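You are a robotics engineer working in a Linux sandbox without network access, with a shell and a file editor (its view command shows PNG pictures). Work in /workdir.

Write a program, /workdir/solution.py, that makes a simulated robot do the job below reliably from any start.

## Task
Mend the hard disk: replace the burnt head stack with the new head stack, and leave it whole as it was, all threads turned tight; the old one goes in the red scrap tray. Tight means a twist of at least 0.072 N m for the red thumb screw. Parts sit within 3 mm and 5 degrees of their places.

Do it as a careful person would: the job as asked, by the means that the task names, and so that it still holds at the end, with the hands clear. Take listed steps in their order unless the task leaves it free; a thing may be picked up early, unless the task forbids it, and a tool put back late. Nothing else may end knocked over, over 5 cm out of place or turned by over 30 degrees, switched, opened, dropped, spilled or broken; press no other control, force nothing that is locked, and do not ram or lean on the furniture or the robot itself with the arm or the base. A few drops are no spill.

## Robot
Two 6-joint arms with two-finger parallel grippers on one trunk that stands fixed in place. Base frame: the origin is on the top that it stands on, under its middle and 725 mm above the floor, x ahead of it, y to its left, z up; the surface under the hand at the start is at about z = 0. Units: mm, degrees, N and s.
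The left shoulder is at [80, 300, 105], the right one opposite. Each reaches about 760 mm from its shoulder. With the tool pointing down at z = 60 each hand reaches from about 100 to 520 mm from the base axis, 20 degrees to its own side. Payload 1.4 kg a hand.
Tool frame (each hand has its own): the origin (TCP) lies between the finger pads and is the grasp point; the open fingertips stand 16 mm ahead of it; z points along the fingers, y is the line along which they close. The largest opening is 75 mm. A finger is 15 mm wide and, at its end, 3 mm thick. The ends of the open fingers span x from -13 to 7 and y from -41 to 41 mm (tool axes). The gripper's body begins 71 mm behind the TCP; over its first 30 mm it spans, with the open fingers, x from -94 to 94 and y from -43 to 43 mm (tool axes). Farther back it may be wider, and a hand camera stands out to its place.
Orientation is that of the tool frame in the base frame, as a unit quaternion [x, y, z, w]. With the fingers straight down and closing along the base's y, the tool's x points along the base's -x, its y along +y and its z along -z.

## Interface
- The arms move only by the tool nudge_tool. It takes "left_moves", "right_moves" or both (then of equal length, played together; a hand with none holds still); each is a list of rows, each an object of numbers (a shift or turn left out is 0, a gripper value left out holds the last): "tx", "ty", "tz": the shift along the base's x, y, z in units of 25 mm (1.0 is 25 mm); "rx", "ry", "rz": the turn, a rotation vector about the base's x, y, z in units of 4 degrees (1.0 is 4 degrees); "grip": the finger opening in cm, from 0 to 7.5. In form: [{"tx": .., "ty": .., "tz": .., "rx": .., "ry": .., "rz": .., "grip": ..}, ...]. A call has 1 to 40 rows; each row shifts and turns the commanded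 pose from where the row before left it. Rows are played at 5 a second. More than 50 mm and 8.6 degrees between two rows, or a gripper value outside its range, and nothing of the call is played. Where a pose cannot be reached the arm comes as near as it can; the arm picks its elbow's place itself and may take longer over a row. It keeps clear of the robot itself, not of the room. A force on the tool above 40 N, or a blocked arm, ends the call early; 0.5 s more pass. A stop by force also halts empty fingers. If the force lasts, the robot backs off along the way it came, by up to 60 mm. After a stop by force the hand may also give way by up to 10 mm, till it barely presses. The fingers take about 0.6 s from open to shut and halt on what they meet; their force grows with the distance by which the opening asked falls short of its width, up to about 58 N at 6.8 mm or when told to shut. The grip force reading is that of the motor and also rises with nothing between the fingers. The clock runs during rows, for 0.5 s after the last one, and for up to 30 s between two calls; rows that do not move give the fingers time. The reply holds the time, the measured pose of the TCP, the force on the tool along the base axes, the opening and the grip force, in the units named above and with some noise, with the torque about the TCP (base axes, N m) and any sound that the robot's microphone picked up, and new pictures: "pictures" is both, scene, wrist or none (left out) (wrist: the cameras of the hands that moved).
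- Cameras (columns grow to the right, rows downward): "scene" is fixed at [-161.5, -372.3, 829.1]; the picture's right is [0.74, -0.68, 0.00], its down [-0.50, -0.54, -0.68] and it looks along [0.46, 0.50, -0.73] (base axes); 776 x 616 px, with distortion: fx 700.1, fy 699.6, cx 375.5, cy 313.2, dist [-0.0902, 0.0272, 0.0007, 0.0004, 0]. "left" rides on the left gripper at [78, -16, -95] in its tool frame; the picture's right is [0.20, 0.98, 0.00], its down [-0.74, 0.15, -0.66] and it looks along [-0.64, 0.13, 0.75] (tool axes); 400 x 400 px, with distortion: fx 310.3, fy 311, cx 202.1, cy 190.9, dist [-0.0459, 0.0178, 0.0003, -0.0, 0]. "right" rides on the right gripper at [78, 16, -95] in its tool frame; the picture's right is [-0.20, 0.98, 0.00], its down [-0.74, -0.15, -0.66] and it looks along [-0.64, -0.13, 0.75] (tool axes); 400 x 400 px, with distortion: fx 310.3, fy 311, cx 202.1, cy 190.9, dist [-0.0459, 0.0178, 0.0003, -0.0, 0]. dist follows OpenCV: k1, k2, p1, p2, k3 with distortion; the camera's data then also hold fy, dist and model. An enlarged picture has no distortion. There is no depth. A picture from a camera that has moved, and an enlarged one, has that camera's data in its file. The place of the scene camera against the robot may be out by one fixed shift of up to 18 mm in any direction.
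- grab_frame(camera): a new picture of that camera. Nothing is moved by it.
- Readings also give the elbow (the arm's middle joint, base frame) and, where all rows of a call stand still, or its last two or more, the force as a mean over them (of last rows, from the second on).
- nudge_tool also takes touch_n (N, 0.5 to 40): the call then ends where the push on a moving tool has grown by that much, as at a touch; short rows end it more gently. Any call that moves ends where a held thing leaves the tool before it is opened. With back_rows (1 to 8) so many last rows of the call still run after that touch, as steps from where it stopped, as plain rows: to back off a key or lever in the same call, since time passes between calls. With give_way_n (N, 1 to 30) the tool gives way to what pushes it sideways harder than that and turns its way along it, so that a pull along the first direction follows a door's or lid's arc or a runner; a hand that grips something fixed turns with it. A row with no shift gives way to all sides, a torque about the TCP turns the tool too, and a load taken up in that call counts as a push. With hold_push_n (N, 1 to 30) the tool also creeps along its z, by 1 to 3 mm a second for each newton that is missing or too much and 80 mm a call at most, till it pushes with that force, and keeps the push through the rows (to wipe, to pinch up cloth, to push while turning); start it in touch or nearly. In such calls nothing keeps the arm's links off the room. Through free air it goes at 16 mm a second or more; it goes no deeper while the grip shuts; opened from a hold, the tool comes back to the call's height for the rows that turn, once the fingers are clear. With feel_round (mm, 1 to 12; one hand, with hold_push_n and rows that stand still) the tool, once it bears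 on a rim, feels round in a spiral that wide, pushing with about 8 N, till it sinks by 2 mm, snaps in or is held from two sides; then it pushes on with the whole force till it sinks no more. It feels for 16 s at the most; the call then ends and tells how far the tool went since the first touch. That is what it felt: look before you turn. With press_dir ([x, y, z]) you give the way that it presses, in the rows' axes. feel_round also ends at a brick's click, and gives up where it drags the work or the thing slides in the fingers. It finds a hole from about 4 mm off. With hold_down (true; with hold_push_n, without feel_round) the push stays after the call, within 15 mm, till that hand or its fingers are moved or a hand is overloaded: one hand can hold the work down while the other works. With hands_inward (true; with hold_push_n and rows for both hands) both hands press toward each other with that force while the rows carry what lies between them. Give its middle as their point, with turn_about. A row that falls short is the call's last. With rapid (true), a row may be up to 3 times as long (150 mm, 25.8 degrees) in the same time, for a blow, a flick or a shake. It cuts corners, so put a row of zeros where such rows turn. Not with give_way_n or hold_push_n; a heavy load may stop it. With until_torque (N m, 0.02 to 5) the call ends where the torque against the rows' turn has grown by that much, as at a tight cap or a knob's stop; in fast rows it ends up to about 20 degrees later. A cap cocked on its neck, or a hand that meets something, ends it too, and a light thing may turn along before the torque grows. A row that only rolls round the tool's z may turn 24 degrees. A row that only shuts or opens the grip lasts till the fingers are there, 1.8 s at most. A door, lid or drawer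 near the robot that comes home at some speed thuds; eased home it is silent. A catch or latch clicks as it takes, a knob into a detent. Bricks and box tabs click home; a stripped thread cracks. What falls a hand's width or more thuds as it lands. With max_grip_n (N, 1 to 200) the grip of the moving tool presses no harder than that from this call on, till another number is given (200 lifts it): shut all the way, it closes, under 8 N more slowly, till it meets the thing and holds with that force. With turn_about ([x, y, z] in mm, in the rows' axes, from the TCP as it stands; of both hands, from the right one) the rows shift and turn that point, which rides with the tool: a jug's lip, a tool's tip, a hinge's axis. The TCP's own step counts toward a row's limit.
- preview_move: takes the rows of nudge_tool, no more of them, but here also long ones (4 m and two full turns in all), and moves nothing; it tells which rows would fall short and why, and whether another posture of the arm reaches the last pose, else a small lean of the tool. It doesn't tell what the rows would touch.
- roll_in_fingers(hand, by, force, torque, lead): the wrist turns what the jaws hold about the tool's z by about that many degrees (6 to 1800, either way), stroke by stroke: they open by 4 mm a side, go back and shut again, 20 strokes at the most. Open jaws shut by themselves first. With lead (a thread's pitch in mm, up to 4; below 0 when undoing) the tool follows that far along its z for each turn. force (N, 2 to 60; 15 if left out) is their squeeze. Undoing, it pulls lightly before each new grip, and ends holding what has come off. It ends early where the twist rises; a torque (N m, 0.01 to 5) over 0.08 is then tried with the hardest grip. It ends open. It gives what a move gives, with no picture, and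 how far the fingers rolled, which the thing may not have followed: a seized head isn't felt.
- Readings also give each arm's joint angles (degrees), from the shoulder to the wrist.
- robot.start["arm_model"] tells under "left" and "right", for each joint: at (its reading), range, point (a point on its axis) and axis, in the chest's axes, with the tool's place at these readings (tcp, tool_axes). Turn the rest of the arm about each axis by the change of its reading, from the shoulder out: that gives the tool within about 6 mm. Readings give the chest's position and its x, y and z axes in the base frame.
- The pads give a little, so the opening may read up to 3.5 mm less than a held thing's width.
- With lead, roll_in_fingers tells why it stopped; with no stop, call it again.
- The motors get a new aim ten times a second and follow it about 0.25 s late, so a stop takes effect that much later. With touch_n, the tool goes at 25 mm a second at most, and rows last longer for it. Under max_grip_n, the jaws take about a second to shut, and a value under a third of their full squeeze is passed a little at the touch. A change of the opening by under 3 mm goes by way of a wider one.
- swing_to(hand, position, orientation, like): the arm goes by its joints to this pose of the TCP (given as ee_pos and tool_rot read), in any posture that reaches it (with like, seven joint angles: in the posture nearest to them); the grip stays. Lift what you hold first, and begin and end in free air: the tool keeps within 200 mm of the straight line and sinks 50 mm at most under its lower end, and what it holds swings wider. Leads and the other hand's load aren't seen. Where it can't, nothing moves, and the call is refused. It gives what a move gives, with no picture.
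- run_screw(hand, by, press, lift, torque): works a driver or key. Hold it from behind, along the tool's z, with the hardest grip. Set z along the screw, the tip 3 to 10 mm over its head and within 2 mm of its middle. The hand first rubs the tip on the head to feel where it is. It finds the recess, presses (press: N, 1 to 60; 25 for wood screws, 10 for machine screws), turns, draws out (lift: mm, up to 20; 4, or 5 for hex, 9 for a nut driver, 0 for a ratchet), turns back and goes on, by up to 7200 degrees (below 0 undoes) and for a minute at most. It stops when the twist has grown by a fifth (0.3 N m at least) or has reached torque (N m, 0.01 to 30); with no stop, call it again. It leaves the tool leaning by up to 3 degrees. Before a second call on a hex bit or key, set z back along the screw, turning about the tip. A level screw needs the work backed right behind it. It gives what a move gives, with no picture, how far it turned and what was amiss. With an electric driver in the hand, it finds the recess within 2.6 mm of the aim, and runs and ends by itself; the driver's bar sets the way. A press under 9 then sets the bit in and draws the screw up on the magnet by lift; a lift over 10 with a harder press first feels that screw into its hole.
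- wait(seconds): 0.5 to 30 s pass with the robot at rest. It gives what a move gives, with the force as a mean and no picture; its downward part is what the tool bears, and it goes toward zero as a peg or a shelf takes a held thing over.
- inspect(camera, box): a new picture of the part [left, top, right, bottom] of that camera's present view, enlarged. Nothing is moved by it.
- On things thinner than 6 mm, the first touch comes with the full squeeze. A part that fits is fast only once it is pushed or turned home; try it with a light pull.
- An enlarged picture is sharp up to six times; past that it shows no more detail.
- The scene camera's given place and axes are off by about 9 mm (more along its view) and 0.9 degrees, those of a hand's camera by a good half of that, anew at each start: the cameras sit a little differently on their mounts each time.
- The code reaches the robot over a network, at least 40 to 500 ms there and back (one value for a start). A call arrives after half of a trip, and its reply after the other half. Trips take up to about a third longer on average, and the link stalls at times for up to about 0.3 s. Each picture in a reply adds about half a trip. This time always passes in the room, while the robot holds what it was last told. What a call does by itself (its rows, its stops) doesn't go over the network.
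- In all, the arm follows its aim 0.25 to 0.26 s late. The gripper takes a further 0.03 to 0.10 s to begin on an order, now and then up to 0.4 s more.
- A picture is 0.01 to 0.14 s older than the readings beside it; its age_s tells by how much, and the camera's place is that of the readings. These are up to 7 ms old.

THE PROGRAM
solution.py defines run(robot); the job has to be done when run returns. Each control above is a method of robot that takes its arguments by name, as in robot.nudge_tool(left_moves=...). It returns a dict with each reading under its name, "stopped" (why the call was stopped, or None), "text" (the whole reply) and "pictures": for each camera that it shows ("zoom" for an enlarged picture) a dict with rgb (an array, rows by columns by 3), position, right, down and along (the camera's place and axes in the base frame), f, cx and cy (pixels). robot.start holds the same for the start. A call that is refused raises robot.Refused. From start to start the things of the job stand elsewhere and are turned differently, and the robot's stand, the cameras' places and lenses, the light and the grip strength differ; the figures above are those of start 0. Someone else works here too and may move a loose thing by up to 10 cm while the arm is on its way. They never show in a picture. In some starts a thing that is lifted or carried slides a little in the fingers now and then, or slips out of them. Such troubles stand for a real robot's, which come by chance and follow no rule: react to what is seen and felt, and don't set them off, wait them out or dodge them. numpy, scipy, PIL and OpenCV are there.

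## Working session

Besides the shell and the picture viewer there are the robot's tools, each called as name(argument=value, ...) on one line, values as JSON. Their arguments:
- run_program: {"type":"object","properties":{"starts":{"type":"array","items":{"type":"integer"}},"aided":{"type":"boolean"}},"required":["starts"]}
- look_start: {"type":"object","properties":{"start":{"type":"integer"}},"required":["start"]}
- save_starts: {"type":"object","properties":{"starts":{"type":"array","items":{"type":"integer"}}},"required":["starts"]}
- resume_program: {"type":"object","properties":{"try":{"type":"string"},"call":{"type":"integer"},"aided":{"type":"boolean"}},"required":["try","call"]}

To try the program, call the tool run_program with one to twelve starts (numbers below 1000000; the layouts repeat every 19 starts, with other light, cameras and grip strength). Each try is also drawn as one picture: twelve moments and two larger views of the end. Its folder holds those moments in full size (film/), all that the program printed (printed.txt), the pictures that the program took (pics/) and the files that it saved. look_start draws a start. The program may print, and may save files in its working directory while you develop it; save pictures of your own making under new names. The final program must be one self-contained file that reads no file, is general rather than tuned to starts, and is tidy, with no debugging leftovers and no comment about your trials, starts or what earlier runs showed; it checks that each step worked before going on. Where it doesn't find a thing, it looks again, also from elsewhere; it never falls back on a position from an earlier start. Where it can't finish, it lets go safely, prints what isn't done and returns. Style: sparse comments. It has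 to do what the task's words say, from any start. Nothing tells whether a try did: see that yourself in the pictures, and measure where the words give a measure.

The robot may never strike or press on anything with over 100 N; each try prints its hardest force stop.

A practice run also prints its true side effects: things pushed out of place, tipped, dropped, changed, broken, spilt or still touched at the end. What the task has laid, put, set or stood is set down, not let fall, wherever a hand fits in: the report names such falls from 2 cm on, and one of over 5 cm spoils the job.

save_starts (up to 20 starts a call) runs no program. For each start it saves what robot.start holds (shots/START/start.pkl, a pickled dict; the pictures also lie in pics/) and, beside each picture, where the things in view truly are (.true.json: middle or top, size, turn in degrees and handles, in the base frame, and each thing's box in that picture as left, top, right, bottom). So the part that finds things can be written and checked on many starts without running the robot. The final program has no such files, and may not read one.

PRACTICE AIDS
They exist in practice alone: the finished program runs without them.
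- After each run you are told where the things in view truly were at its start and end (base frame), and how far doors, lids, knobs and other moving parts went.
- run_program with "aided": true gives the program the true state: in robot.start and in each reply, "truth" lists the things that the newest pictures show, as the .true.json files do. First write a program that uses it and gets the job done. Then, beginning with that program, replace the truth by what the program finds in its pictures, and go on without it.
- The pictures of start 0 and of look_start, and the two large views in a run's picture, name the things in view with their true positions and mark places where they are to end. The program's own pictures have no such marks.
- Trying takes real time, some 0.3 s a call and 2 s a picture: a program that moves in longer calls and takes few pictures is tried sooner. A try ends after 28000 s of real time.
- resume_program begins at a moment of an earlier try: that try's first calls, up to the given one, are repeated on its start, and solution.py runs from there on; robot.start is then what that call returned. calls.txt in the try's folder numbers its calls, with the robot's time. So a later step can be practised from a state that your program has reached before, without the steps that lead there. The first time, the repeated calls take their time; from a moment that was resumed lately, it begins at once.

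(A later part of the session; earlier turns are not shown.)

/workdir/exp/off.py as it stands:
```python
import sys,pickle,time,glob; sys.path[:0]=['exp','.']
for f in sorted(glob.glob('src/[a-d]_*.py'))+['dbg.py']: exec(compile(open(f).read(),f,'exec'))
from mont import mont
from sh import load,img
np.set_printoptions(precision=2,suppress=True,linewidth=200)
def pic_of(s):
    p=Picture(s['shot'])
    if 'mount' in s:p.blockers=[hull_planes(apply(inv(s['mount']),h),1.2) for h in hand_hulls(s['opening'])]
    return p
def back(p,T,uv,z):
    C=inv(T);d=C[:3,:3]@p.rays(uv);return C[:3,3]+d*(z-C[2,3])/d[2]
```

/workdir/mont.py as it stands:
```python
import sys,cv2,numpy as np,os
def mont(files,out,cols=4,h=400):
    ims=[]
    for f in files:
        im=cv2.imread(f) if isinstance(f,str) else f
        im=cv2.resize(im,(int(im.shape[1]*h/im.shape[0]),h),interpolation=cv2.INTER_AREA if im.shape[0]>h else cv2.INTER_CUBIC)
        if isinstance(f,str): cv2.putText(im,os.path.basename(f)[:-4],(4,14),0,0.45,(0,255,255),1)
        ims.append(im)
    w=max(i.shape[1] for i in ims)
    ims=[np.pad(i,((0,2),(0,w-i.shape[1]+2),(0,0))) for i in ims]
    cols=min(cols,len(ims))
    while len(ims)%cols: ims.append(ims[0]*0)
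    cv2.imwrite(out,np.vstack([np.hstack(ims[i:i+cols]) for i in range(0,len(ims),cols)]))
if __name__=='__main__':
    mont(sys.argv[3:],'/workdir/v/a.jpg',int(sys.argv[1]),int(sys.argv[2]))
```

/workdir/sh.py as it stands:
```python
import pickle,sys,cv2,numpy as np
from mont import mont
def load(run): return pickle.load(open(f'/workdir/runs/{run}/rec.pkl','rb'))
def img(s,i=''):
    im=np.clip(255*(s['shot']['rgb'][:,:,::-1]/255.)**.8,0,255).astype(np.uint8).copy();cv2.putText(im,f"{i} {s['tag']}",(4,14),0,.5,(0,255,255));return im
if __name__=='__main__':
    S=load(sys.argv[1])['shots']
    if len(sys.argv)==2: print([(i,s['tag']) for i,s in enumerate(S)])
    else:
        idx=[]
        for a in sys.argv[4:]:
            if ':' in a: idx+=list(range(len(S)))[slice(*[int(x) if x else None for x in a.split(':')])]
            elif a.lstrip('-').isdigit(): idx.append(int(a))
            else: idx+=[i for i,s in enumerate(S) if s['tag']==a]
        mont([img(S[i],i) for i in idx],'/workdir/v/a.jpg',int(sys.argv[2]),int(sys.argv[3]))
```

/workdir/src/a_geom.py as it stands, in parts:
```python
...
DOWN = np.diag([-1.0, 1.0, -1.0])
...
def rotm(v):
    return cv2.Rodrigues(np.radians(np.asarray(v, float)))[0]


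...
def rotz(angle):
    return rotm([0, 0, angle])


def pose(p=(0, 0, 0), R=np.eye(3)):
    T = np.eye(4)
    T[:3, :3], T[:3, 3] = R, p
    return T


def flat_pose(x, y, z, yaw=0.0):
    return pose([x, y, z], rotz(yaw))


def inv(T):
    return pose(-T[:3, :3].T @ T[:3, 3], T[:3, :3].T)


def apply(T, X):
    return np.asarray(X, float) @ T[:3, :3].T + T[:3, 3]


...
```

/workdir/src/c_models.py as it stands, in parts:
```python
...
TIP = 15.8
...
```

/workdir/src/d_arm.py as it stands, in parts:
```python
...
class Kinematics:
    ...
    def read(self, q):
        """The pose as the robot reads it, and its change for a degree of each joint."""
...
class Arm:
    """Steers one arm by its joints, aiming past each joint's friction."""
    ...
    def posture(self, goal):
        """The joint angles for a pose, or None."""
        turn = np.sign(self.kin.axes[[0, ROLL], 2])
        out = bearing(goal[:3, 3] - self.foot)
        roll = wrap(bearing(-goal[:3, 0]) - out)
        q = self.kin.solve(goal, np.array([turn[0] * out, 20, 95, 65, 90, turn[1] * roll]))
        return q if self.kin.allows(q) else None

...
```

```bash
cd /workdir && python3 sh.py 013_start18 && cut -c1-260 runs/013_start18/log.txt | grep -v settle | head -60; python3 sh.py 013_start18 4 400 0:12; cat dbg.py; cat exp/geo5.py
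```

```text
[(0, ''), (1, ''), (2, 'at'), (3, 'grip'), (4, 'gripz'), (5, 'lift'), (6, 'liftz'), (7, 'lift'), (8, 'liftz'), (9, 'lift'), (10, 'liftz'), (11, 'scene held'), (12, 'carry'), (13, 'carryz'), (14, 'top magnet'), (15, 'top magnetz'), (16, 'top magnet'), (17, 'top magnetz'), (18, 'top magnet'), (19, 'top magnetz'), (20, 'nomag'), (21, 'nomagz'), (22, 'nomag'), (23, 'nomagz'), (24, 'nomag'), (25, 'nomagz'), (26, ''), (27, ''), (28, 'at'), (29, 'grip'), (30, 'gripz'), (31, 'lift'), (32, 'liftz'), (33, 'lift'), (34, 'liftz'), (35, 'lift'), (36, 'liftz'), (37, 'scene held'), (38, 'carry'), (39, 'carryz'), (40, 'burnt head stack'), (41, 'burnt head stackz'), (42, 'burnt head stack'), (43, 'burnt head stackz'), (44, 'burnt head stack'), (45, 'burnt head stackz'), (46, 'empty'), (47, 'emptyz'), (48, 'empty'), (49, 'emptyz'), (50, 'empty'), (51, 'emptyz'), (52, 'empty'), (53, 'emptyz'), (54, 'empty'), (55, 'emptyz'), (56, 'scene magnet'), (57, 'scene tray'), (58, 'new'), (59, 'newz'), (60, 'new'), (61, 'newz'), (62, 'new'), (63, 'newz'), (64, 'scene empty'), (65, 'scene new'), (66, 'scene pole')]
look  0.92 274 miss [-0.48 -0.25 -0.03 -0.24  0.32 -0.38] tcp [ 0.32 -0.3  -0.34]
look  0.92 268 miss [ 0.47  0.42  0.21 -0.09  0.17  0.07] tcp [-0.64 -0.43 -0.4 ]
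look at 0.91 277 miss [ 0.35  0.04 -0.28 -0.05 -0.01  0.02] tcp [-0.35 -0.06  0.26]
top magnet 40.8 [ 0.28  0.32 -0.22  0.13 -0.16 -0.33]
look grip 0.91 272 miss [ 0.15  0.35  0.06 -0.03  0.02  0.21] tcp [-0.26 -0.2  -0.09]
3 [-0.21  0.42  0.6 ] [-0.1, -0.2, -1.4]
look lift 0.9 270 miss [-0.19  0.49  0.48  0.1   0.1   0.01] tcp [ 0.12 -0.42 -0.51]
[('top magnet', [213.0, 74.0, 24.0], -90.0, 0), ('hard disk body', [260.0, 100.0, 17.0], -90.0, 0)]
8 [-0.47  0.58  2.18] [-1.3, -0.9, -4.2]
look lift 0.81 243 miss [-0.77  0.65  1.46 -0.08  0.55  0.11] tcp [ 0.35 -0.61 -1.94]
[('top magnet', [213.0, 73.0, 25.0], -90.0, 1), ('hard disk body', [260.0, 100.0, 18.0], -90.0, 1)]
16 [-0.38  1.03  8.77] [0.6, -0.4, -5.3]
look lift 0.81 243 miss [-1.24 -0.27  5.57 -2.9   1.8  -0.05] tcp [ 0.01 -1.79 -8.37]
[('top magnet', [212.0, 75.0, 33.0], -90.0, 4), ('hard disk body', [259.0, 101.0, 23.0], -90.0, 4)]
[('top magnet', [309.0, -6.0, 33.0], -85.0, 4)]
down [-10.05   2.24  15.64]
[('top magnet', [308.0, -8.0, 22.0], -85.0, 9)]
look nomag 0.35 149 miss [-0.18  2.26  1.2  -1.68 -1.68  1.07] tcp [ 1.54 -3.2  -0.55]
look nomag 0.24 118 miss [ 0.2   0.3  -0.47 -0.3  -0.35 -0.18] tcp [ 0.22 -0.75  0.64]
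look nomag 0.28 156 miss [ 0.08  0.58 -3.45 -1.57  0.17  0.04] tcp [-0.28 -2.3   2.79]
look  0.25 100 miss [-1.75  2.83 -1.96 -2.26 -2.72  0.86] tcp [ 4.49 -4.71  3.23]
look  0.24 92 miss [-0.51  0.04  0.52  0.37 -1.67 -0.19] tcp [1.86 0.12 0.63]
look at 0.25 92 miss [-0.23  0.25  0.23 -0.23 -1.02  0.07] tcp [ 0.87 -0.35  0.42]
burnt head stack 0.0 [ 0.26  0.42 -0.59  0.58 -0.47 -0.34]
look grip 0.23 92 miss [ 0.57  0.09  0.56  0.35 -0.79 -0.06] tcp [-0.05  0.09  0.04]
3 [-0.12  0.14  2.63] [-1.0, -2.4, -0.4]
look lift 0.27 106 miss [-0.06 -0.02  0.18  0.08 -1.57 -0.01] tcp [1.17 0.07 0.91]
[('hard disk body', [353.0, 23.0, 20.0], -85.0, 9)]
8 [ 0.37 -0.1   9.32] [0.1, -2.1, -0.3]
look lift 0.24 96 miss [-0.2  -0.42  0.06  0.36 -2.18 -0.14] tcp [2.03 0.62 1.45]
[('hard disk body', [353.0, 23.0, 20.0], -85.0, 9)]
16 [-0.23  0.48 16.34] [0.5, -2.1, 1.1]
look lift 0.26 108 miss [-0.45  0.25 -1.25 -1.3  -1.58  0.9 ] tcp [ 1.84 -0.89  2.13]
[('hard disk body', [353.0, 23.0, 20.0], -85.0, 9)]
[]
down [ 3.2  -0.06 -1.85]
[]
look empty 0.36 151 miss [-0.23  1.35 -0.22 -1.63 -0.58  0.56] tcp [ 0.59 -2.43  0.15]
look empty 0.23 94 miss [-0.23  0.14 -1.14 -1.05 -0.68  0.31] tcp [ 0.81 -0.94  1.34]
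look empty 0.23 116 miss [-0.1   0.21 -0.91 -0.95 -0.77 -0.37] tcp [ 0.96 -1.41  1.2 ]
look empty 0.35 177 miss [-0.38 -0.37 -0.95  0.78 -0.19  0.15] tcp [0.53 1.24 1.27]
look empty 0.24 114 miss [-0.99 -0.21 -0.57  0.2   0.12 -0.07] tcp [0.9  0.35 0.54]
[('new head stack', [115.0, 84.0, 7.0], 45.0, 0)]
CHECKPOINT empty 122
noop 0.0 [-0.09 -0.    0.    0.   -0.01  0.  ]
noop -0.0 [-0.    0.02 -0.05  0.03  0.   -0.  ]
noop 0.0 [0. 0. 0. 0. 0. 0.]
noop -0.0 [0. 0. 0. 0. 0. 0.]
noop 0.0 [-0.   -0.01 -0.01  0.01 -0.    0.  ]
noop -0.3 [-0.16  0.   -0.01 -0.02 -0.06 -0.01]
noop 0.3 [ 0.09 -0.01 -0.02 -0.01  0.11 -0.  ]
noop -0.3 [-0.09 -0.    0.    0.   -0.1   0.  ]
noop 0.3 [ 0.09 -0.01 -0.02 -0.01  0.11 -0.  ]
noop -0.3 [-0.14 -0.    0.01  0.01 -0.14 -0.09]
noop 1.1 [ 0.15  0.04 -0.07  0.09  0.13  0.09]
noop -1.1 [-0.11 -0.04  0.05 -0.11 -0.29 -0.  ]
noop 1.1 [ 0.05  0.03 -0.06  0.11  0.27  0.01]
noop -1.1 [-0.04 -0.01 -0.01 -0.   -0.27 -0.01]
noop 1.1 [ 0.12  0.   -0.01 -0.01  0.29  0.  ]
pole 0 -180 left hand would fall short: row 22, 23, 24, 25, 26, 27, 28, 29, 30, 31, 32, 33, 34 (row 22: the arm would meet the robot's body; short by 6.0 mm and 0.0 degrees; no clear posture reaches the last pose from here)
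import cv2,numpy as np
def overlay(fit,pics,scale=2,T=None,text=''):
    out=[]
    for pic in pics:
        im=np.clip(255*(pic.rgb[:,:,::-1]/255.)**.75,0,255).astype(np.uint8)
        im=cv2.resize(im,None,fx=scale,fy=scale,interpolation=cv2.INTER_CUBIC)
        keep,uv,n,kind,_=fit.shape.edges(pic,fit.T if T is None else T)
        if len(keep):
            off,sc=find_edges(pic,uv,n,kind,3)
            for p,o,s in zip(uv,off,sc):
                q=tuple(int(round(a)) for a in ((p+.5)*scale-.5)*16)
                cv2.circle(im,q,14,(0,255,255) if s>.2 and abs(o)<1.5 else (255,0,255),-1,cv2.LINE_AA,4)
        cv2.putText(im,f'{text} {fit.share:.2f} {fit.count}',(4,im.shape[0]-8),0,.5,(255,255,255),1)
        out.append(im)
    return out
def bundle(build,G,views,free=None,iters=4,intr=False,sig=1.0):
    """views: dicts with pics, T, optional group/arg. Refines G in place."""
    free=free or list(G);groups=sorted({v.get('group',0) for v in views});n=len(free);N=n+3*len(groups)
    tot=np.zeros((len(groups),3))
    for it in range(iters):
        cache={}
        H=np.diag(np.r_[np.full(n,1/sig**2),np.full(N-n,.01 if intr else 1e9)]);b=np.zeros(N);rs=[]
        for v in views:
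            key=v.get('arg',())
            if key not in cache:
                sh=build(G,*key);dX=[]
                for k in free:
                    for e in (1e-4,-1e-4):
                        o=build({**G,k:G[k]+e},*key)
                        if o.rows.shape==sh.rows.shape:break
                    dX.append((o.rows[:,:3]-sh.rows[:,:3])/e)
                cache[key]=sh,np.stack(dX,-1)
            sh,dX=cache[key]
            f=Fit(v['pics'],sh,v['T'],v.get('cov',spread(3,3,3,2,2,2)),coarse=False);v['fit']=f
            if not v.get('fixed'): v['T']=f.T
            A=np.zeros((6+N,6+N));c=np.zeros(6+N)
            for pic in v['pics']:
                keep,uv,nr,kind,flow=sh.edges(pic,f.T)
                if not len(keep):continue
                off,sc=find_edges(pic,uv,nr,kind,4);J=np.zeros((len(keep),6+N));J[:,:6]=np.einsum('ni,nij->nj',nr,flow)
                J[:,6:6+n]=np.einsum('ni,nik->nk',J[:,:3],dX[keep]);g=6+n+3*groups.index(v.get('group',0))
                J[:,g]=(nr*(uv-pic.centre)).sum(1)/100;J[:,g+1:g+3]=nr*pic.f/310
                w=np.where(sc>.2,sc,0)/(1+(off/(2.5 if it<iters-2 else 1.))**2)**2;A+=(J.T*w)@J;c+=(J.T*w)@off;rs+=list(off[sc>.2])
            K=A[6:,:6]@np.linalg.inv(A[:6,:6]+np.linalg.inv(v.get('cov',spread(3,3,3,2,2,2))));H+=A[6:,6:]-K@A[:6,6:];b+=c[6:]-K@c[:6]
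        x=np.linalg.solve(H,b)
        for k,d in zip(free,x):G[k]=G[k]+d
        tot+=x[n:].reshape(-1,3)
        for v in views:
            d=x[n:].reshape(-1,3)[groups.index(v.get('group',0))]
            for pic in v['pics']: pic.centre=pic.centre+d[1:]*pic.f/310;pic.f*=1+d[0]/100
    print('median px',np.median(np.abs(rs)).round(3));s=np.sqrt(np.diag(np.linalg.inv(H)))
    print(', '.join(f'{k}={G[k]:.2f}'+(f'(±{e:.1f})' if e>.15 else '') for k,e in zip(free,s)))
    if intr:print(tot,s[n:])
exec(open('exp/off.py').read())
G=dict(pz=28.5,pr=4.2,pt=3.6,hr=2,fx=69.5,fy=47,fz=13.4,l0=-64,l1=-54.8,m0=12,m1=28.6,lz=17,b0=-66,b1=-53,c0=7.5,c1=32.5,dx=21,dr=47.4,dz=24,sr=16,sz=26,
 vx=-39.5,vy=-7.9,va=69,vz=27.5,ur=7.5,br=2.2,r0=44,r1=51.5,w0=3.2,w1=5.2,rz=24.5,md=19.9,mz=28.5,mz0=24.5,mx=20.5,my=8,mr=5,mp=16.5,mh=1.5,nz=17,aw=5.2,ax=36,ay=2.7,az=25.5,tx=52,ty=1.2)
def opened(g):
    s=cradle()
    for x,y in SCREW_SEATS: s.prism('post',circle(g['pr'],x,y),14,g['pz']-3,0,side=ANY).prism('post',circle(g['pt'],x,y,16),g['pz'],g['pz'],ANY).prism('hole',circle(g['hr'],x,y,16),g['pz'],g['pz'],-LIGHT)
    s.prism('rim',rect(-73.3,73.3,-50.6,50.6),5,13.2)
    s.prism('floor',rect(-g['fx'],g['fx'],-g['fy'],g['fy']),g['fz'],g['fz'],LIGHT,step=4)
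    s.prism('label',rect(g['l0'],g['l1'],g['m0'],g['m1']),g['lz'],g['lz'],-BLUE,step=1.5)
    s.prism('block',rect(g['b0'],g['b1'],g['c0'],g['c1'],1),g['fz'],g['lz'],-LIGHT)
    s.prism('platter',circle(g['dr'],g['dx'],0,96),18,g['dz'],ANY,ANY,step=4,foot=0,side=0)
    s.prism('spindle',circle(g['sr'],g['dx']),g['sz'],g['sz'],ANY)
    k=Shape()
    for y in(-1,1): k.prism('ramp',rect(g['r0'],g['r1'],*sorted([y*g['w0'],y*g['w1']])),g['fz'],g['rz'],-BLUE,step=1.5)
    k.prism('hub',circle(g['ur']),15,g['vz'],ANY,ANY,foot=0).prism('bore',circle(g['br'],n=16),g['vz'],g['vz'],-LIGHT)
    k.prism('arm',np.array([[5,-g['aw']],[g['ax'],-g['ay']],[g['ax'],g['ay']],[5,g['aw']]]),16,g['az'],ANY,ANY,foot=0,side=0)
    k.prism('arm',np.array([[g['ax'],-g['ay']],[g['tx'],-g['ty']],[g['tx'],g['ty']],[g['ax'],g['ay']]]),16,g['az']-.3,ANY,0,foot=0,side=0)
    m=Shape().prism('mag',rect(-g['mx'],g['mx'],-g['my'],g['my'],g['mr']),g['mz0'],g['mz'],ANY,0).prism('low',rect(-g['mx'],g['mx'],-g['my'],g['my'],g['mr']),g['fz'],g['nz'],ANY)
    for x in(-1,1): m.prism('dot',circle(g['mh'],x*g['mp'],0,16),g['mz']+.2,g['mz']+.2,-LIGHT)
    return s.plus(k.plus(m,flat_pose(-g['md'],0,0,-90)),flat_pose(g['vx'],g['vy'],0,g['va']))
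views=[];sh=opened(G)
for run,W in (('012_start18',flat_pose(260,100,0)),('012_start0',flat_pose(260,0,0)),('012_start12',flat_pose(260,50,0))):
    A=load(run)['shots'];P=[pic_of(s) for s in A if s['tag']=='scene open']
    f=Fit(P,sh,inv(P[0].given)@W,spread(12,12,8,1,1,1),tries=4000);f=Fit(P,sh,f.T,spread(3,3,8,1,1,1));views.append(dict(pics=P,T=f.T,cov=spread(8,8,8,2,2,2)))
    for i,s in enumerate(A):
        if s['tag']=='open':
            P=[pic_of(s),pic_of(A[i+1])];f=Fit(P,sh,inv(s['cam'])@W,spread(2,2,2,.5,.5,.5));views.append(dict(pics=P,T=f.T))
for k in range(3):bundle(opened,G,views,iters=4)
print([round(v['fit'].share,2).item() for v in views])
pickle.dump(G,open('exp/geo5.pkl','wb'))
mont([overlay(views[i]['fit'],views[i]['pics'],2)[1] for i in(0,11,1,14,27,7)],'v/a.jpg',3,700)
```

View /workdir/v/a.jpg

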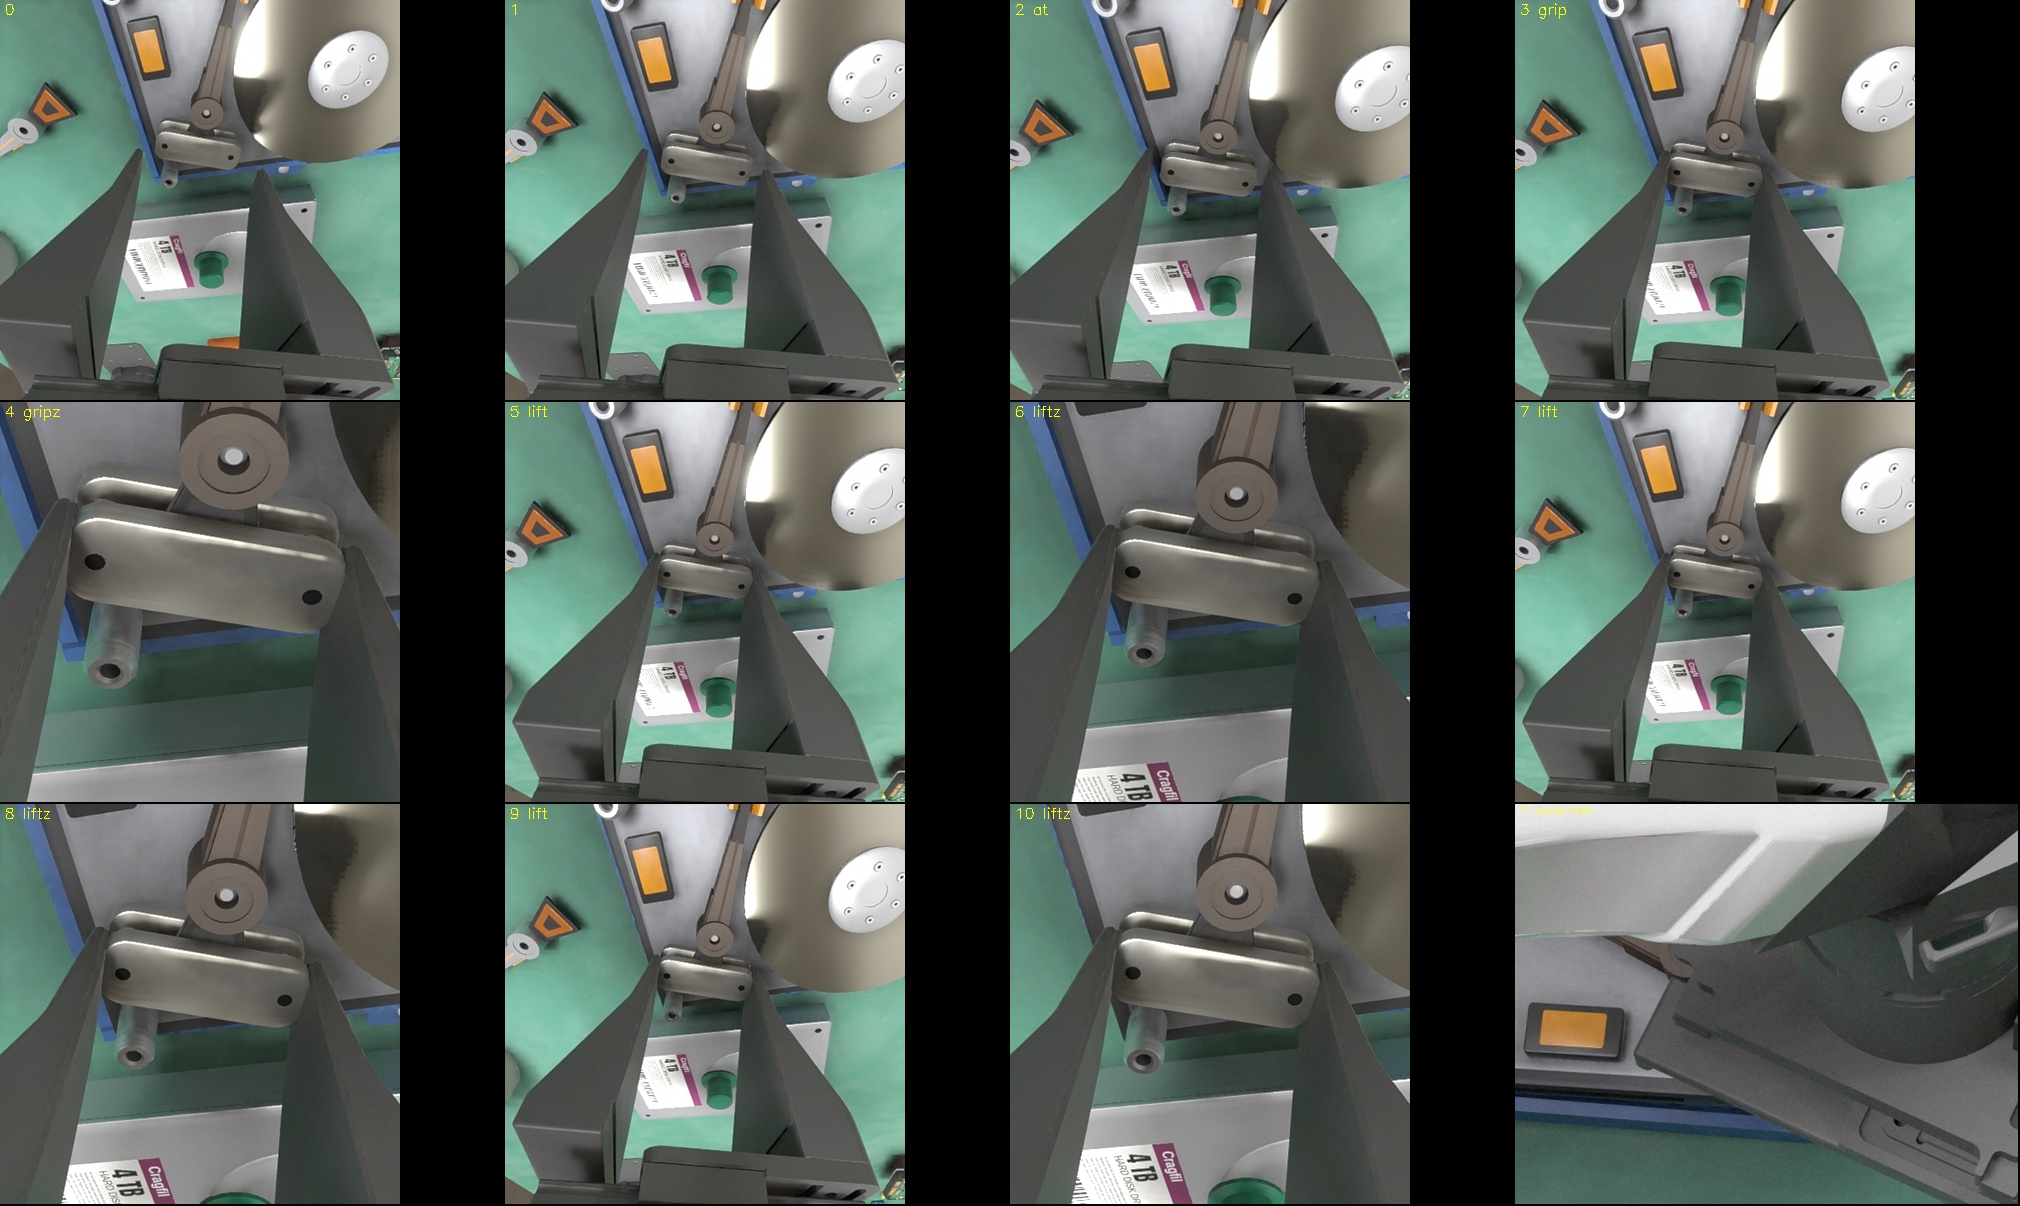

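```bash
cd /workdir && python3 sh.py 013_start18 4 480 15 17 19 24 41 43 57 59 61 63 65 66; grep ^pole runs/013_start18/log.txt | sed 's/left hand would fall short: //' | cut -c1-200; cat shots/18/pics/*scene*.true.json | head -c 3500
```

```text
pole 0 -180 row 22, 23, 24, 25, 26, 27, 28, 29, 30, 31, 32, 33, 34 (row 22: the arm would meet the robot's body; short by 6.0 mm and 0.0 degrees; no clear posture reaches the last pose from here)
pole 0 -150 row 19, 20, 21, 22, 23, 24, 25, 26, 27, 28, 29, 30, 31, 32, 33, 34 (row 19: the arm would meet the robot's body; short by 4.0 mm and 0.0 degrees; no clear posture reaches the last pose fro
pole 0 -120 row 25, 26, 27, 28, 29, 30, 31, 32, 33, 34 (row 25: the arm would meet the robot's body; short by 6.0 mm and 0.0 degrees; no clear posture reaches the last pose from here)
pole 0 -90 row 28, 29, 30, 31, 32, 33, 34 (row 28: the arm would meet the robot's body; short by 6.0 mm and 0.0 degrees; no clear posture reaches the last pose from here)
pole 0 -60 row 29, 30, 31, 32, 33, 34 (row 29: the arm would meet the robot's body; short by 6.0 mm and 0.0 degrees; no clear posture reaches the last pose from here)
pole 0 -30 row 30, 31, 32, 33, 34 (row 30: the arm would meet the robot's body; short by 6.0 mm and 0.0 degrees; no clear posture reaches the last pose from here)
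pole 0 0 row 26, 27, 28, 29, 30, 31, 32, 33, 34 (row 26: the arm would meet the robot's body; short by 7.0 mm and 0.0 degrees; no clear posture reaches the last pose from here; it does with the tool t
pole 0 30 row 34 (row 34: the arm would meet the robot's body; short by 7.0 mm and 0.0 degrees; no clear posture reaches the last pose from here)
pole 45 -180 row 23, 24, 25, 26, 27, 28, 29, 30, 31, 32, 33, 34 (row 23: the arm would meet the robot's body; short by 7.0 mm and 0.0 degrees; no clear posture reaches the last pose from here)
pole 45 -150 row 22, 23, 24, 25, 26, 27, 28, 29, 30, 31, 32, 33, 34 (row 22: the arm would meet the robot's body; short by 7.0 mm and 0.0 degrees; no clear posture reaches the last pose from here)
pole 45 -120 row 21, 22, 23, 24, 25, 26, 27, 28, 29, 30, 31, 32, 33, 34 (row 21: the arm would meet the robot's body; short by 3.0 mm and 0.0 degrees; no clear posture reaches the last pose from here)
pole 45 -90 row 23, 24, 25, 26, 27, 28, 29, 30, 31, 32, 33, 34 (row 23: the arm would meet the robot's body; short by 6.0 mm and 0.0 degrees; no clear posture reaches the last pose from here)
pole 45 -60 row 28, 29, 30, 31, 32, 33, 34 (row 28: the arm would meet the robot's body; short by 7.0 mm and 0.0 degrees; no clear posture reaches the last pose from here)
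pole 45 -30 row 28, 29, 30, 31, 32, 33, 34 (row 28: the arm would meet the robot's body; short by 3.0 mm and 0.0 degrees; no clear posture reaches the last pose from here)
pole 45 0 row 31, 32, 33, 34 (row 31: the arm would meet the robot's body; short by 3.0 mm and 0.0 degrees; no clear posture reaches the last pose from here)
pole 45 30 row 25, 26, 27, 28, 29, 30, 31, 32, 33, 34 (row 25: the arm would meet the robot's body; short by 5.0 mm and 0.0 degrees; no clear posture reaches the last pose from here; it does with the 
{"time_s": 0.0, "things": [{"name": "new head stack", "centre": [115.0, 84.0, 7.0], "size": [78.0, 39.0, 13.0], "yaw": 45.0, "tilt": 0, "foot_top_z": [0.0, 13.0], "box": [309, 345, 333, 395]}, {"name": "hard disk cover", "centre": [260.0, 100.0, 32.0], "size": [102.0, 147.0, 35.0], "yaw": -90.0, "tilt": 0, "foot_top_z": [14.0, 49.0], "box": [285, 227, 360, 324]}, {"name": "red thumb screw", "centre": [194.0, 144.0, 34.0], "size": [15.0, 15.0, 22.0], "yaw": -90.0, "tilt": 0, "foot_top_z": [23.0, 45.0], "box": [284, 304, 295, 316]}, {"name": "red thumb screw", "centre": [326.0, 143.0, 34.0], "size": [15.0, 15.0, 22.0], "yaw": -90.0, "tilt": 0, "foot_top_z": [23.0, 45.0], "box": [295, 224, 305, 235]}, {"name": "red thumb screw", "centre": [194.0, 57.0, 34.0], "size": [15.0, 15.0, 22.0], "yaw": -90.0, "tilt": 0, "foot_top_z": [23.0, 45.0], "box": [341, 309, 352, 320]}, {"name": "red thumb screw", "centre": [326.0, 56.0, 34.0], "size": [15.0, 15.0, 22.0], "yaw": -90.0, "tilt": 0, "foot_top_z": [23.0, 45.0], "box": [349, 228, 359, 240]}, {"name": "red scrap tray", "top": [395.0, 260.0, 4.0], "size": [120.0, 90.0], "yaw": -90.0}, {"name": "slim laptop drive", "centre": [415.0, -250.0, 23.0], "size": [70.0, 100.0, 10.0], "yaw": -90.0, "tilt": 0, "foot_top_z":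 [18.0, 28.0], "box": [523, 172, 567, 233]}, {"name": "red scrap tray", "centre": [395.0, 260.0, 12.0], "size": [130.0, 100.0, 24.0], "yaw": -90.0, "tilt": 0, "foot_top_z": [0.0, 24.0], "box": [193, 160, 280, 226]}, {"name": "yellow shock pad", "centre": [410.0, -345.0, 3.0], "size": [30.0, 50.0, 6.0], "yaw": -96.0, "tilt": 0, "foot_top_z": [0.0, 6.0], "box": [587, 200, 607, 230]}, {"name": "screw holder", "centre": [290.0, 265.0, 6.0], "size": [128.0, 26.0, 12.0], "yaw": -90.0, "tilt": 0, "foot_top_z": [0.0, 12.0], "box": [185, 241, 265, 265]}, {"name": "bridge board", "centre": [390.0, -420.0, 8.0], "size": [66.0, 17.0, 16.0], "yaw": -85.0, "tilt": 0, "foot_top_z": [0.0, 16.0], "box": [622, 223, 642, 235]}, {"name": "orange sealing frame", "centre": [252.0, -255.0, 7.0], "size": [108.0, 152.0, 13.0], "yaw": -88.0, "tilt": 0, "foot_top_z": [0.0, 13.0], "box": [510, 253, 581, 349]}, {"name": "rugged case shell", "centre": [260.0, -420.0, 23.0], "size": [108.0, 152.0, 36.0], "yaw": -90.0, "tilt": 0, "foot_top_z": [5.0, 42.0], "box": [612, 255, 687, 351]}, {"name": "head stack stand", "centre": [208.0, 265.0, 12.0], "size": [140.0, 50.0, 23.0], "yaw": -90.0, "tilt": 0, "foot_top_z": [0.0, 23.0], "box": [173, 283, 263, 320]}, {"name": "portable drive leaflet", "centre": [584.0, -420.0, 133.0], "size": [420.0, 193.0, 265.0], "yaw": -90.0, "tilt": 0, "foot_top_z": [0.0, 265.0], "box": [515, -14, 784, 189]}]}
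```

View /workdir/v/a.jpg

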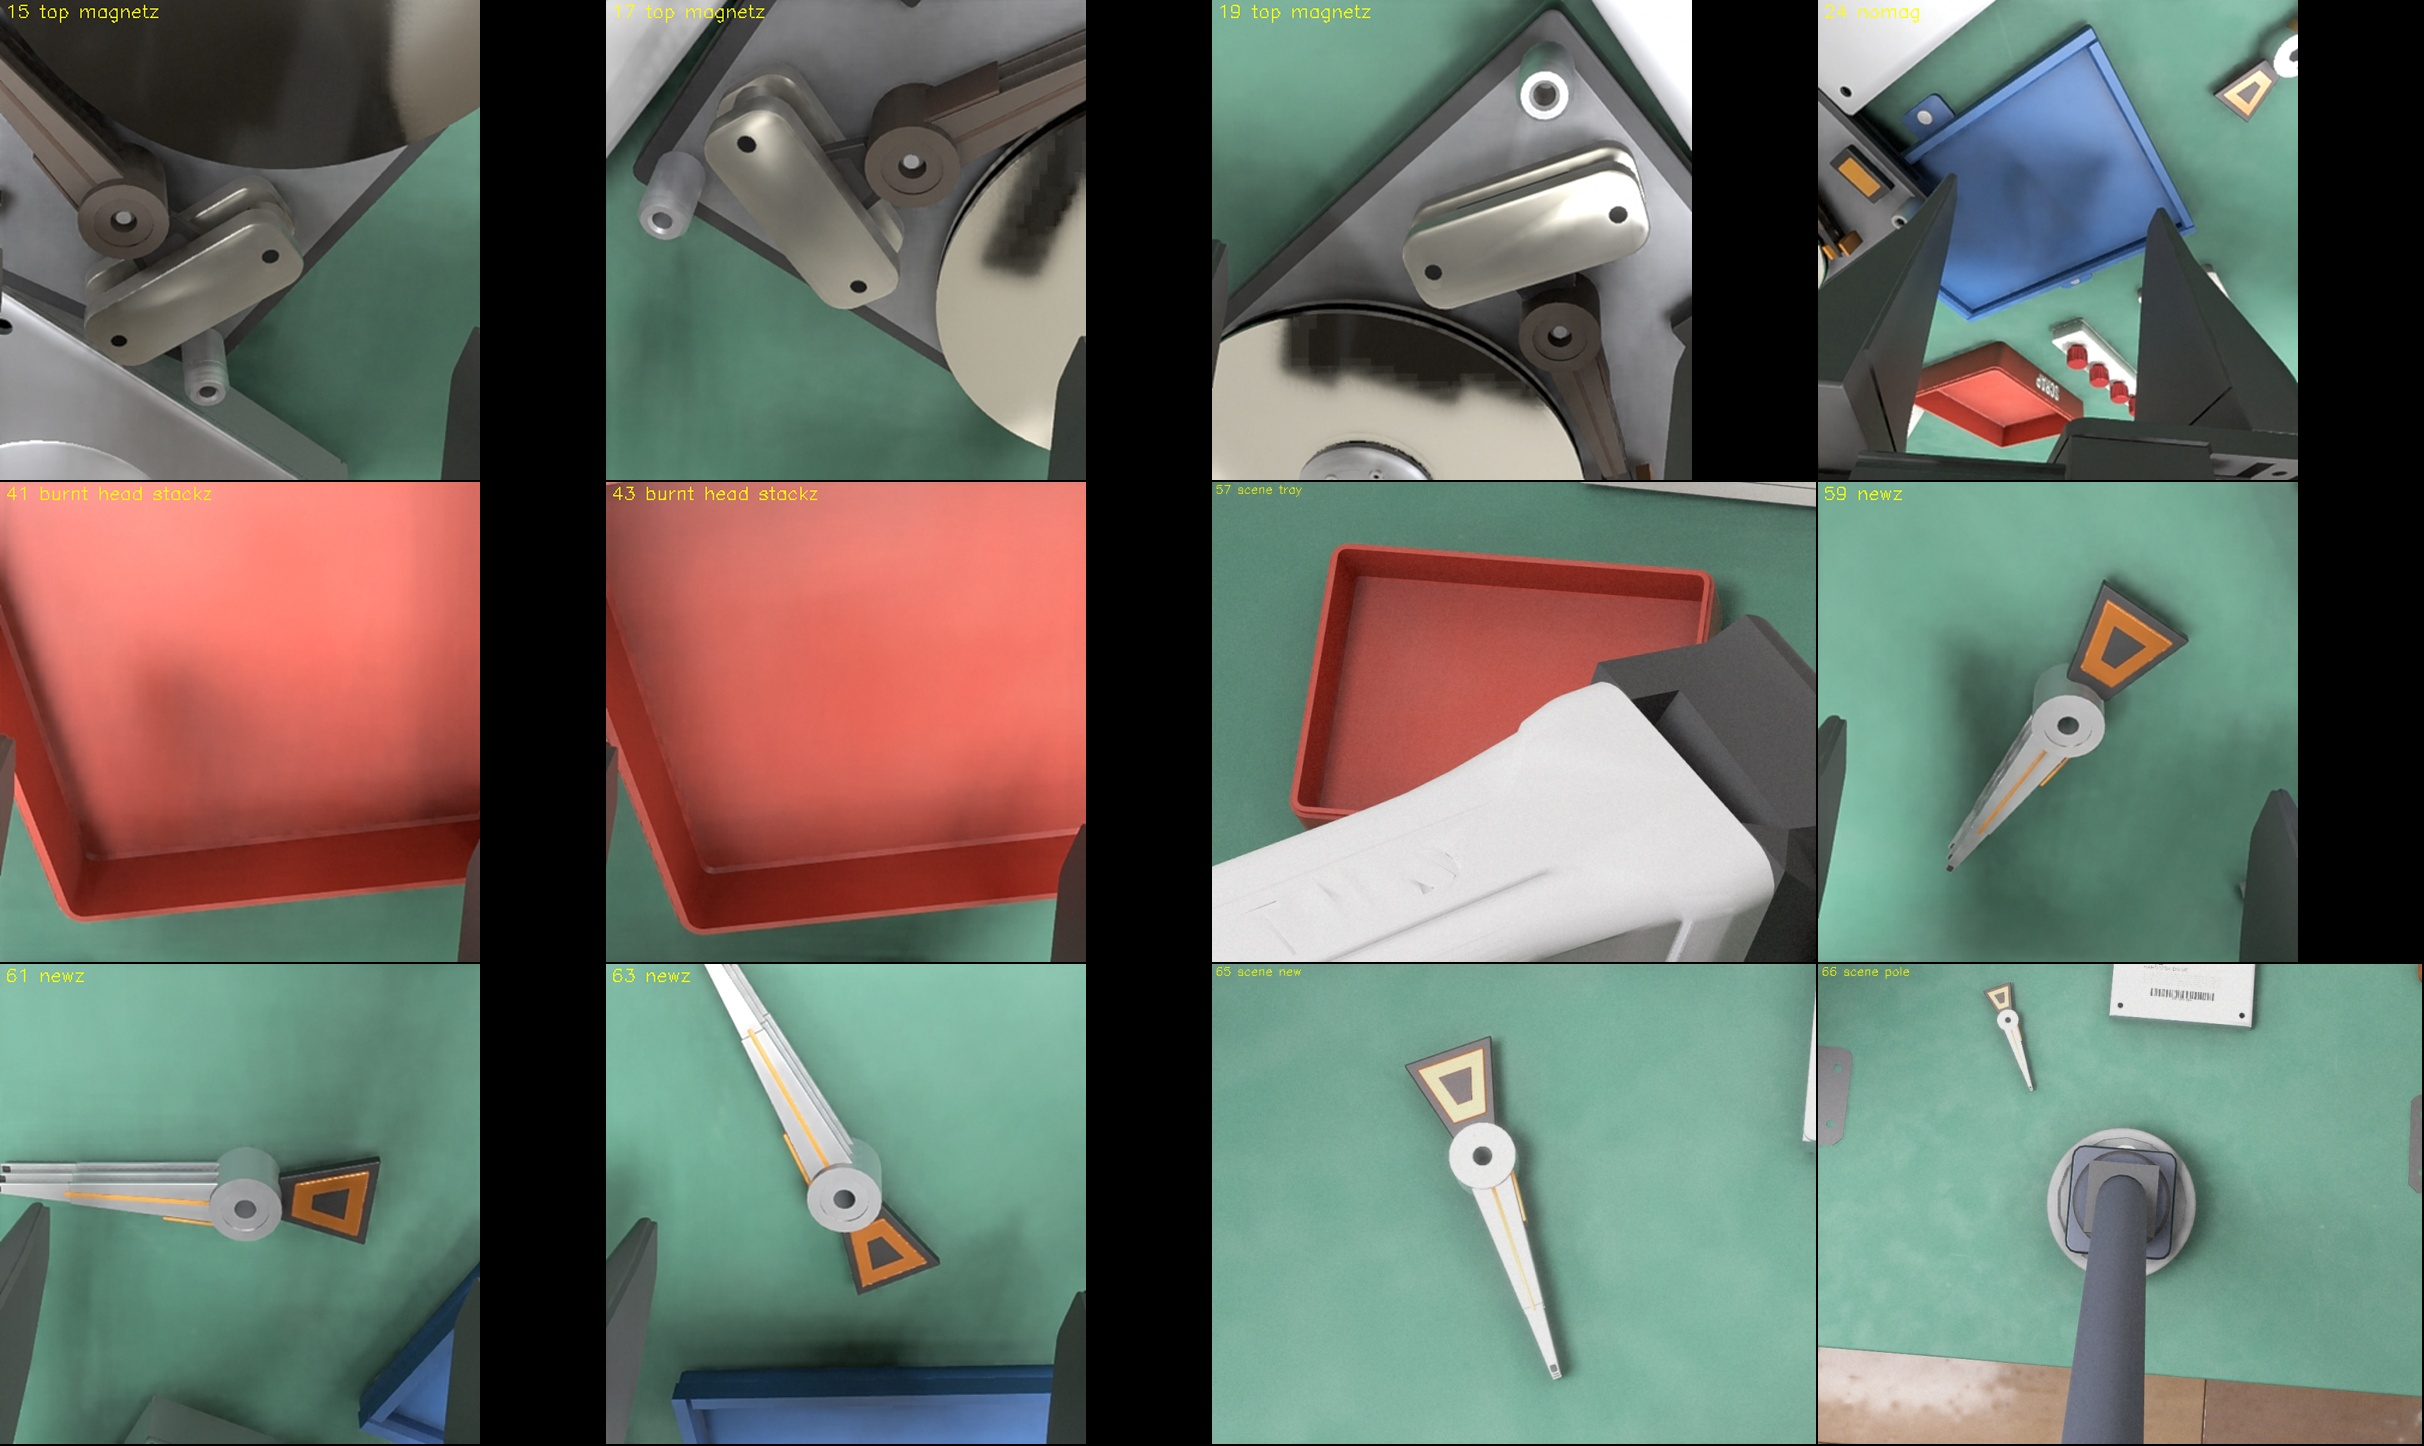

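```bash
cd /workdir && cat > exp/p1.py <<'EOF'
exec(open('exp/off.py').read())
class R: pass
r=R();r.start=pickle.load(open('shots/18/start.pkl','rb'))
L=Arm(r,'left');Rr=Arm(r,'right')
k=Rr.kin
print(k.q0,k.low,k.high,k.points,k.axes,k.home,sep='\n')
print(apply(inv(k.home),k.points))
for th in (35,45,55):
  for ph in (-21,-40,-60,-80):
    for ps in (0,180):
      out=[]
      for c in ((210,0),(260,0),(310,0),(260,100),(310,100)):
        W=flat_pose(*c,0)
        Rm=rotz(ph)@rotm([0,th,0])@rotz(90+ps)@DOWN
        T=pose(apply(W,[-15,-45,14]),Rm)@pose([0,0,-TIP])
        q=Rr.posture(T);out.append('-' if q is None else str(q.round().astype(int)))
      print(th,ph,ps,*out)
EOF
python3 exp/p1.py; ls runs/013_start18 runs/013_start18/film
```

```text
[ 0.58 25.82 73.78 81.38 89.31  1.02]
[-148.  -88.    2.  -88.    2. -118.]
[173. 118. 175.  88. 178. 118.]
[[  59.9 -300.1   64. ]
 [  79.9 -299.9  104.9]
 [ 194.9 -298.7  342.6]
 [ 446.4 -296.2  360.9]
 [ 484.6 -295.8  286.2]
 [ 444.5 -295.8  251.6]]
[[ 0.    0.    1.  ]
 [-0.01  1.    0.  ]
 [-0.01  1.    0.  ]
 [-0.01  1.    0.  ]
 [-1.   -0.01  0.02]
 [-0.02  0.01 -1.  ]]
[[  -1.      0.01   -0.02  398.3 ]
 [   0.01    1.      0.01 -293.9 ]
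 [   0.02    0.01   -1.    121.4 ]
 [   0.      0.      0.      1.  ]]
[[ 337.3    -9.55   63.13]
 [ 318.01   -8.71   21.9 ]
 [ 207.15   -3.79 -217.71]
 [ -43.97    0.91 -240.3 ]
 [ -83.45    0.73 -166.27]
 [ -43.95    0.01 -130.99]]
35 -21 0 [ 46  28  99  68  58 -27] [ 41  36  86  76  59 -33] [ 37  46  69  85  61 -38] [ 50  53  56  83  57 -23] -
35 -21 180 - - - - -
35 -40 0 [ 42  20 111  54  55  -9] [ 37  28  98  62  56 -16] [ 33  37  83  70  57 -21] [48 40 78 63 55 -3] [43 51 60 74 55 -8]
35 -40 180 - - - - -
35 -60 0 [ 40  10 124  39  55  12] [ 34  18 113  46  55   5] [30 27 99 53 55  0] [46 29 97 42 56 19] [41 37 83 51 56 14]
35 -60 180 - - - - -
35 -80 0 [ 39  -1 137  25  60  34] [ 33   8 127  29  58  27] [ 28  17 115  35  57  22] [ 47  19 113  24  62  42] [ 41  26 102  31  60  37]
35 -80 180 - - - - -
45 -21 0 [ 43  34  95  75  50 -35] [ 38  43  80  84  53 -40] - - -
45 -21 180 - - - - -
45 -40 0 [ 38  24 110  57  46 -16] [ 33  33  96  67  47 -23] [ 30  43  79  77  48 -28] [44 43 77 64 45 -8] [ 40  54  57  77  46 -14]
45 -40 180 - - - - -
45 -60 0 [ 35  12 127  36  45   7] [ 30  21 114  44  45   0] [ 26  30 100  53  45  -5] [ 43  29 102  36  46  18] [38 38 87 46 45 12]
45 -60 180 - - - - -
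45 -80 0 [ 34  -1 143  15  50  32] [ 28   9 132  21  48  25] [ 24  18 119  28  47  20] [ 43  18 121  11  54  43] [ 38  25 109  19  51  37]
45 -80 180 - - - - -
55 -21 0 [ 40  42  90  83  44 -44] - - - -
55 -21 180 - - - - -
55 -40 0 [ 35  31 107  63  38 -25] [ 30  40  92  73  39 -32] [ 27  50  74  85  41 -36] [ 42  48  76  67  36 -14] [ 38  60  53  83  37 -21]
55 -40 180 - - - - -
55 -60 0 [ 31  16 128  34  35   1] [ 26  25 114  45  35  -6] [ 23  35  99  56  35 -12] [ 40  31 105  29  36  17] [35 40 90 42 35 10]
55 -60 180 - - - - -
55 -80 0 [ 30   2 148   4  39  32] [ 24  11 136  12  37  24] [ 21  20 123  21  36  18] [ 40  19 128  -4  45  46] [ 35  26 116   5  42  40]
55 -80 180 - - - - -
runs/013_start18:
calls.txt
empty.pkl
film
film.png
log.txt
pics
printed.txt
rec.pkl
solution.py

runs/013_start18/film:
00_0s.png
01_24s.png
02_73s.png
03_102s.png
04_131s.png
05_174s.png
06_265s.png
07_334s.png
08_426s.png
09_536s.png
10_737s.png
11_832s.png
```

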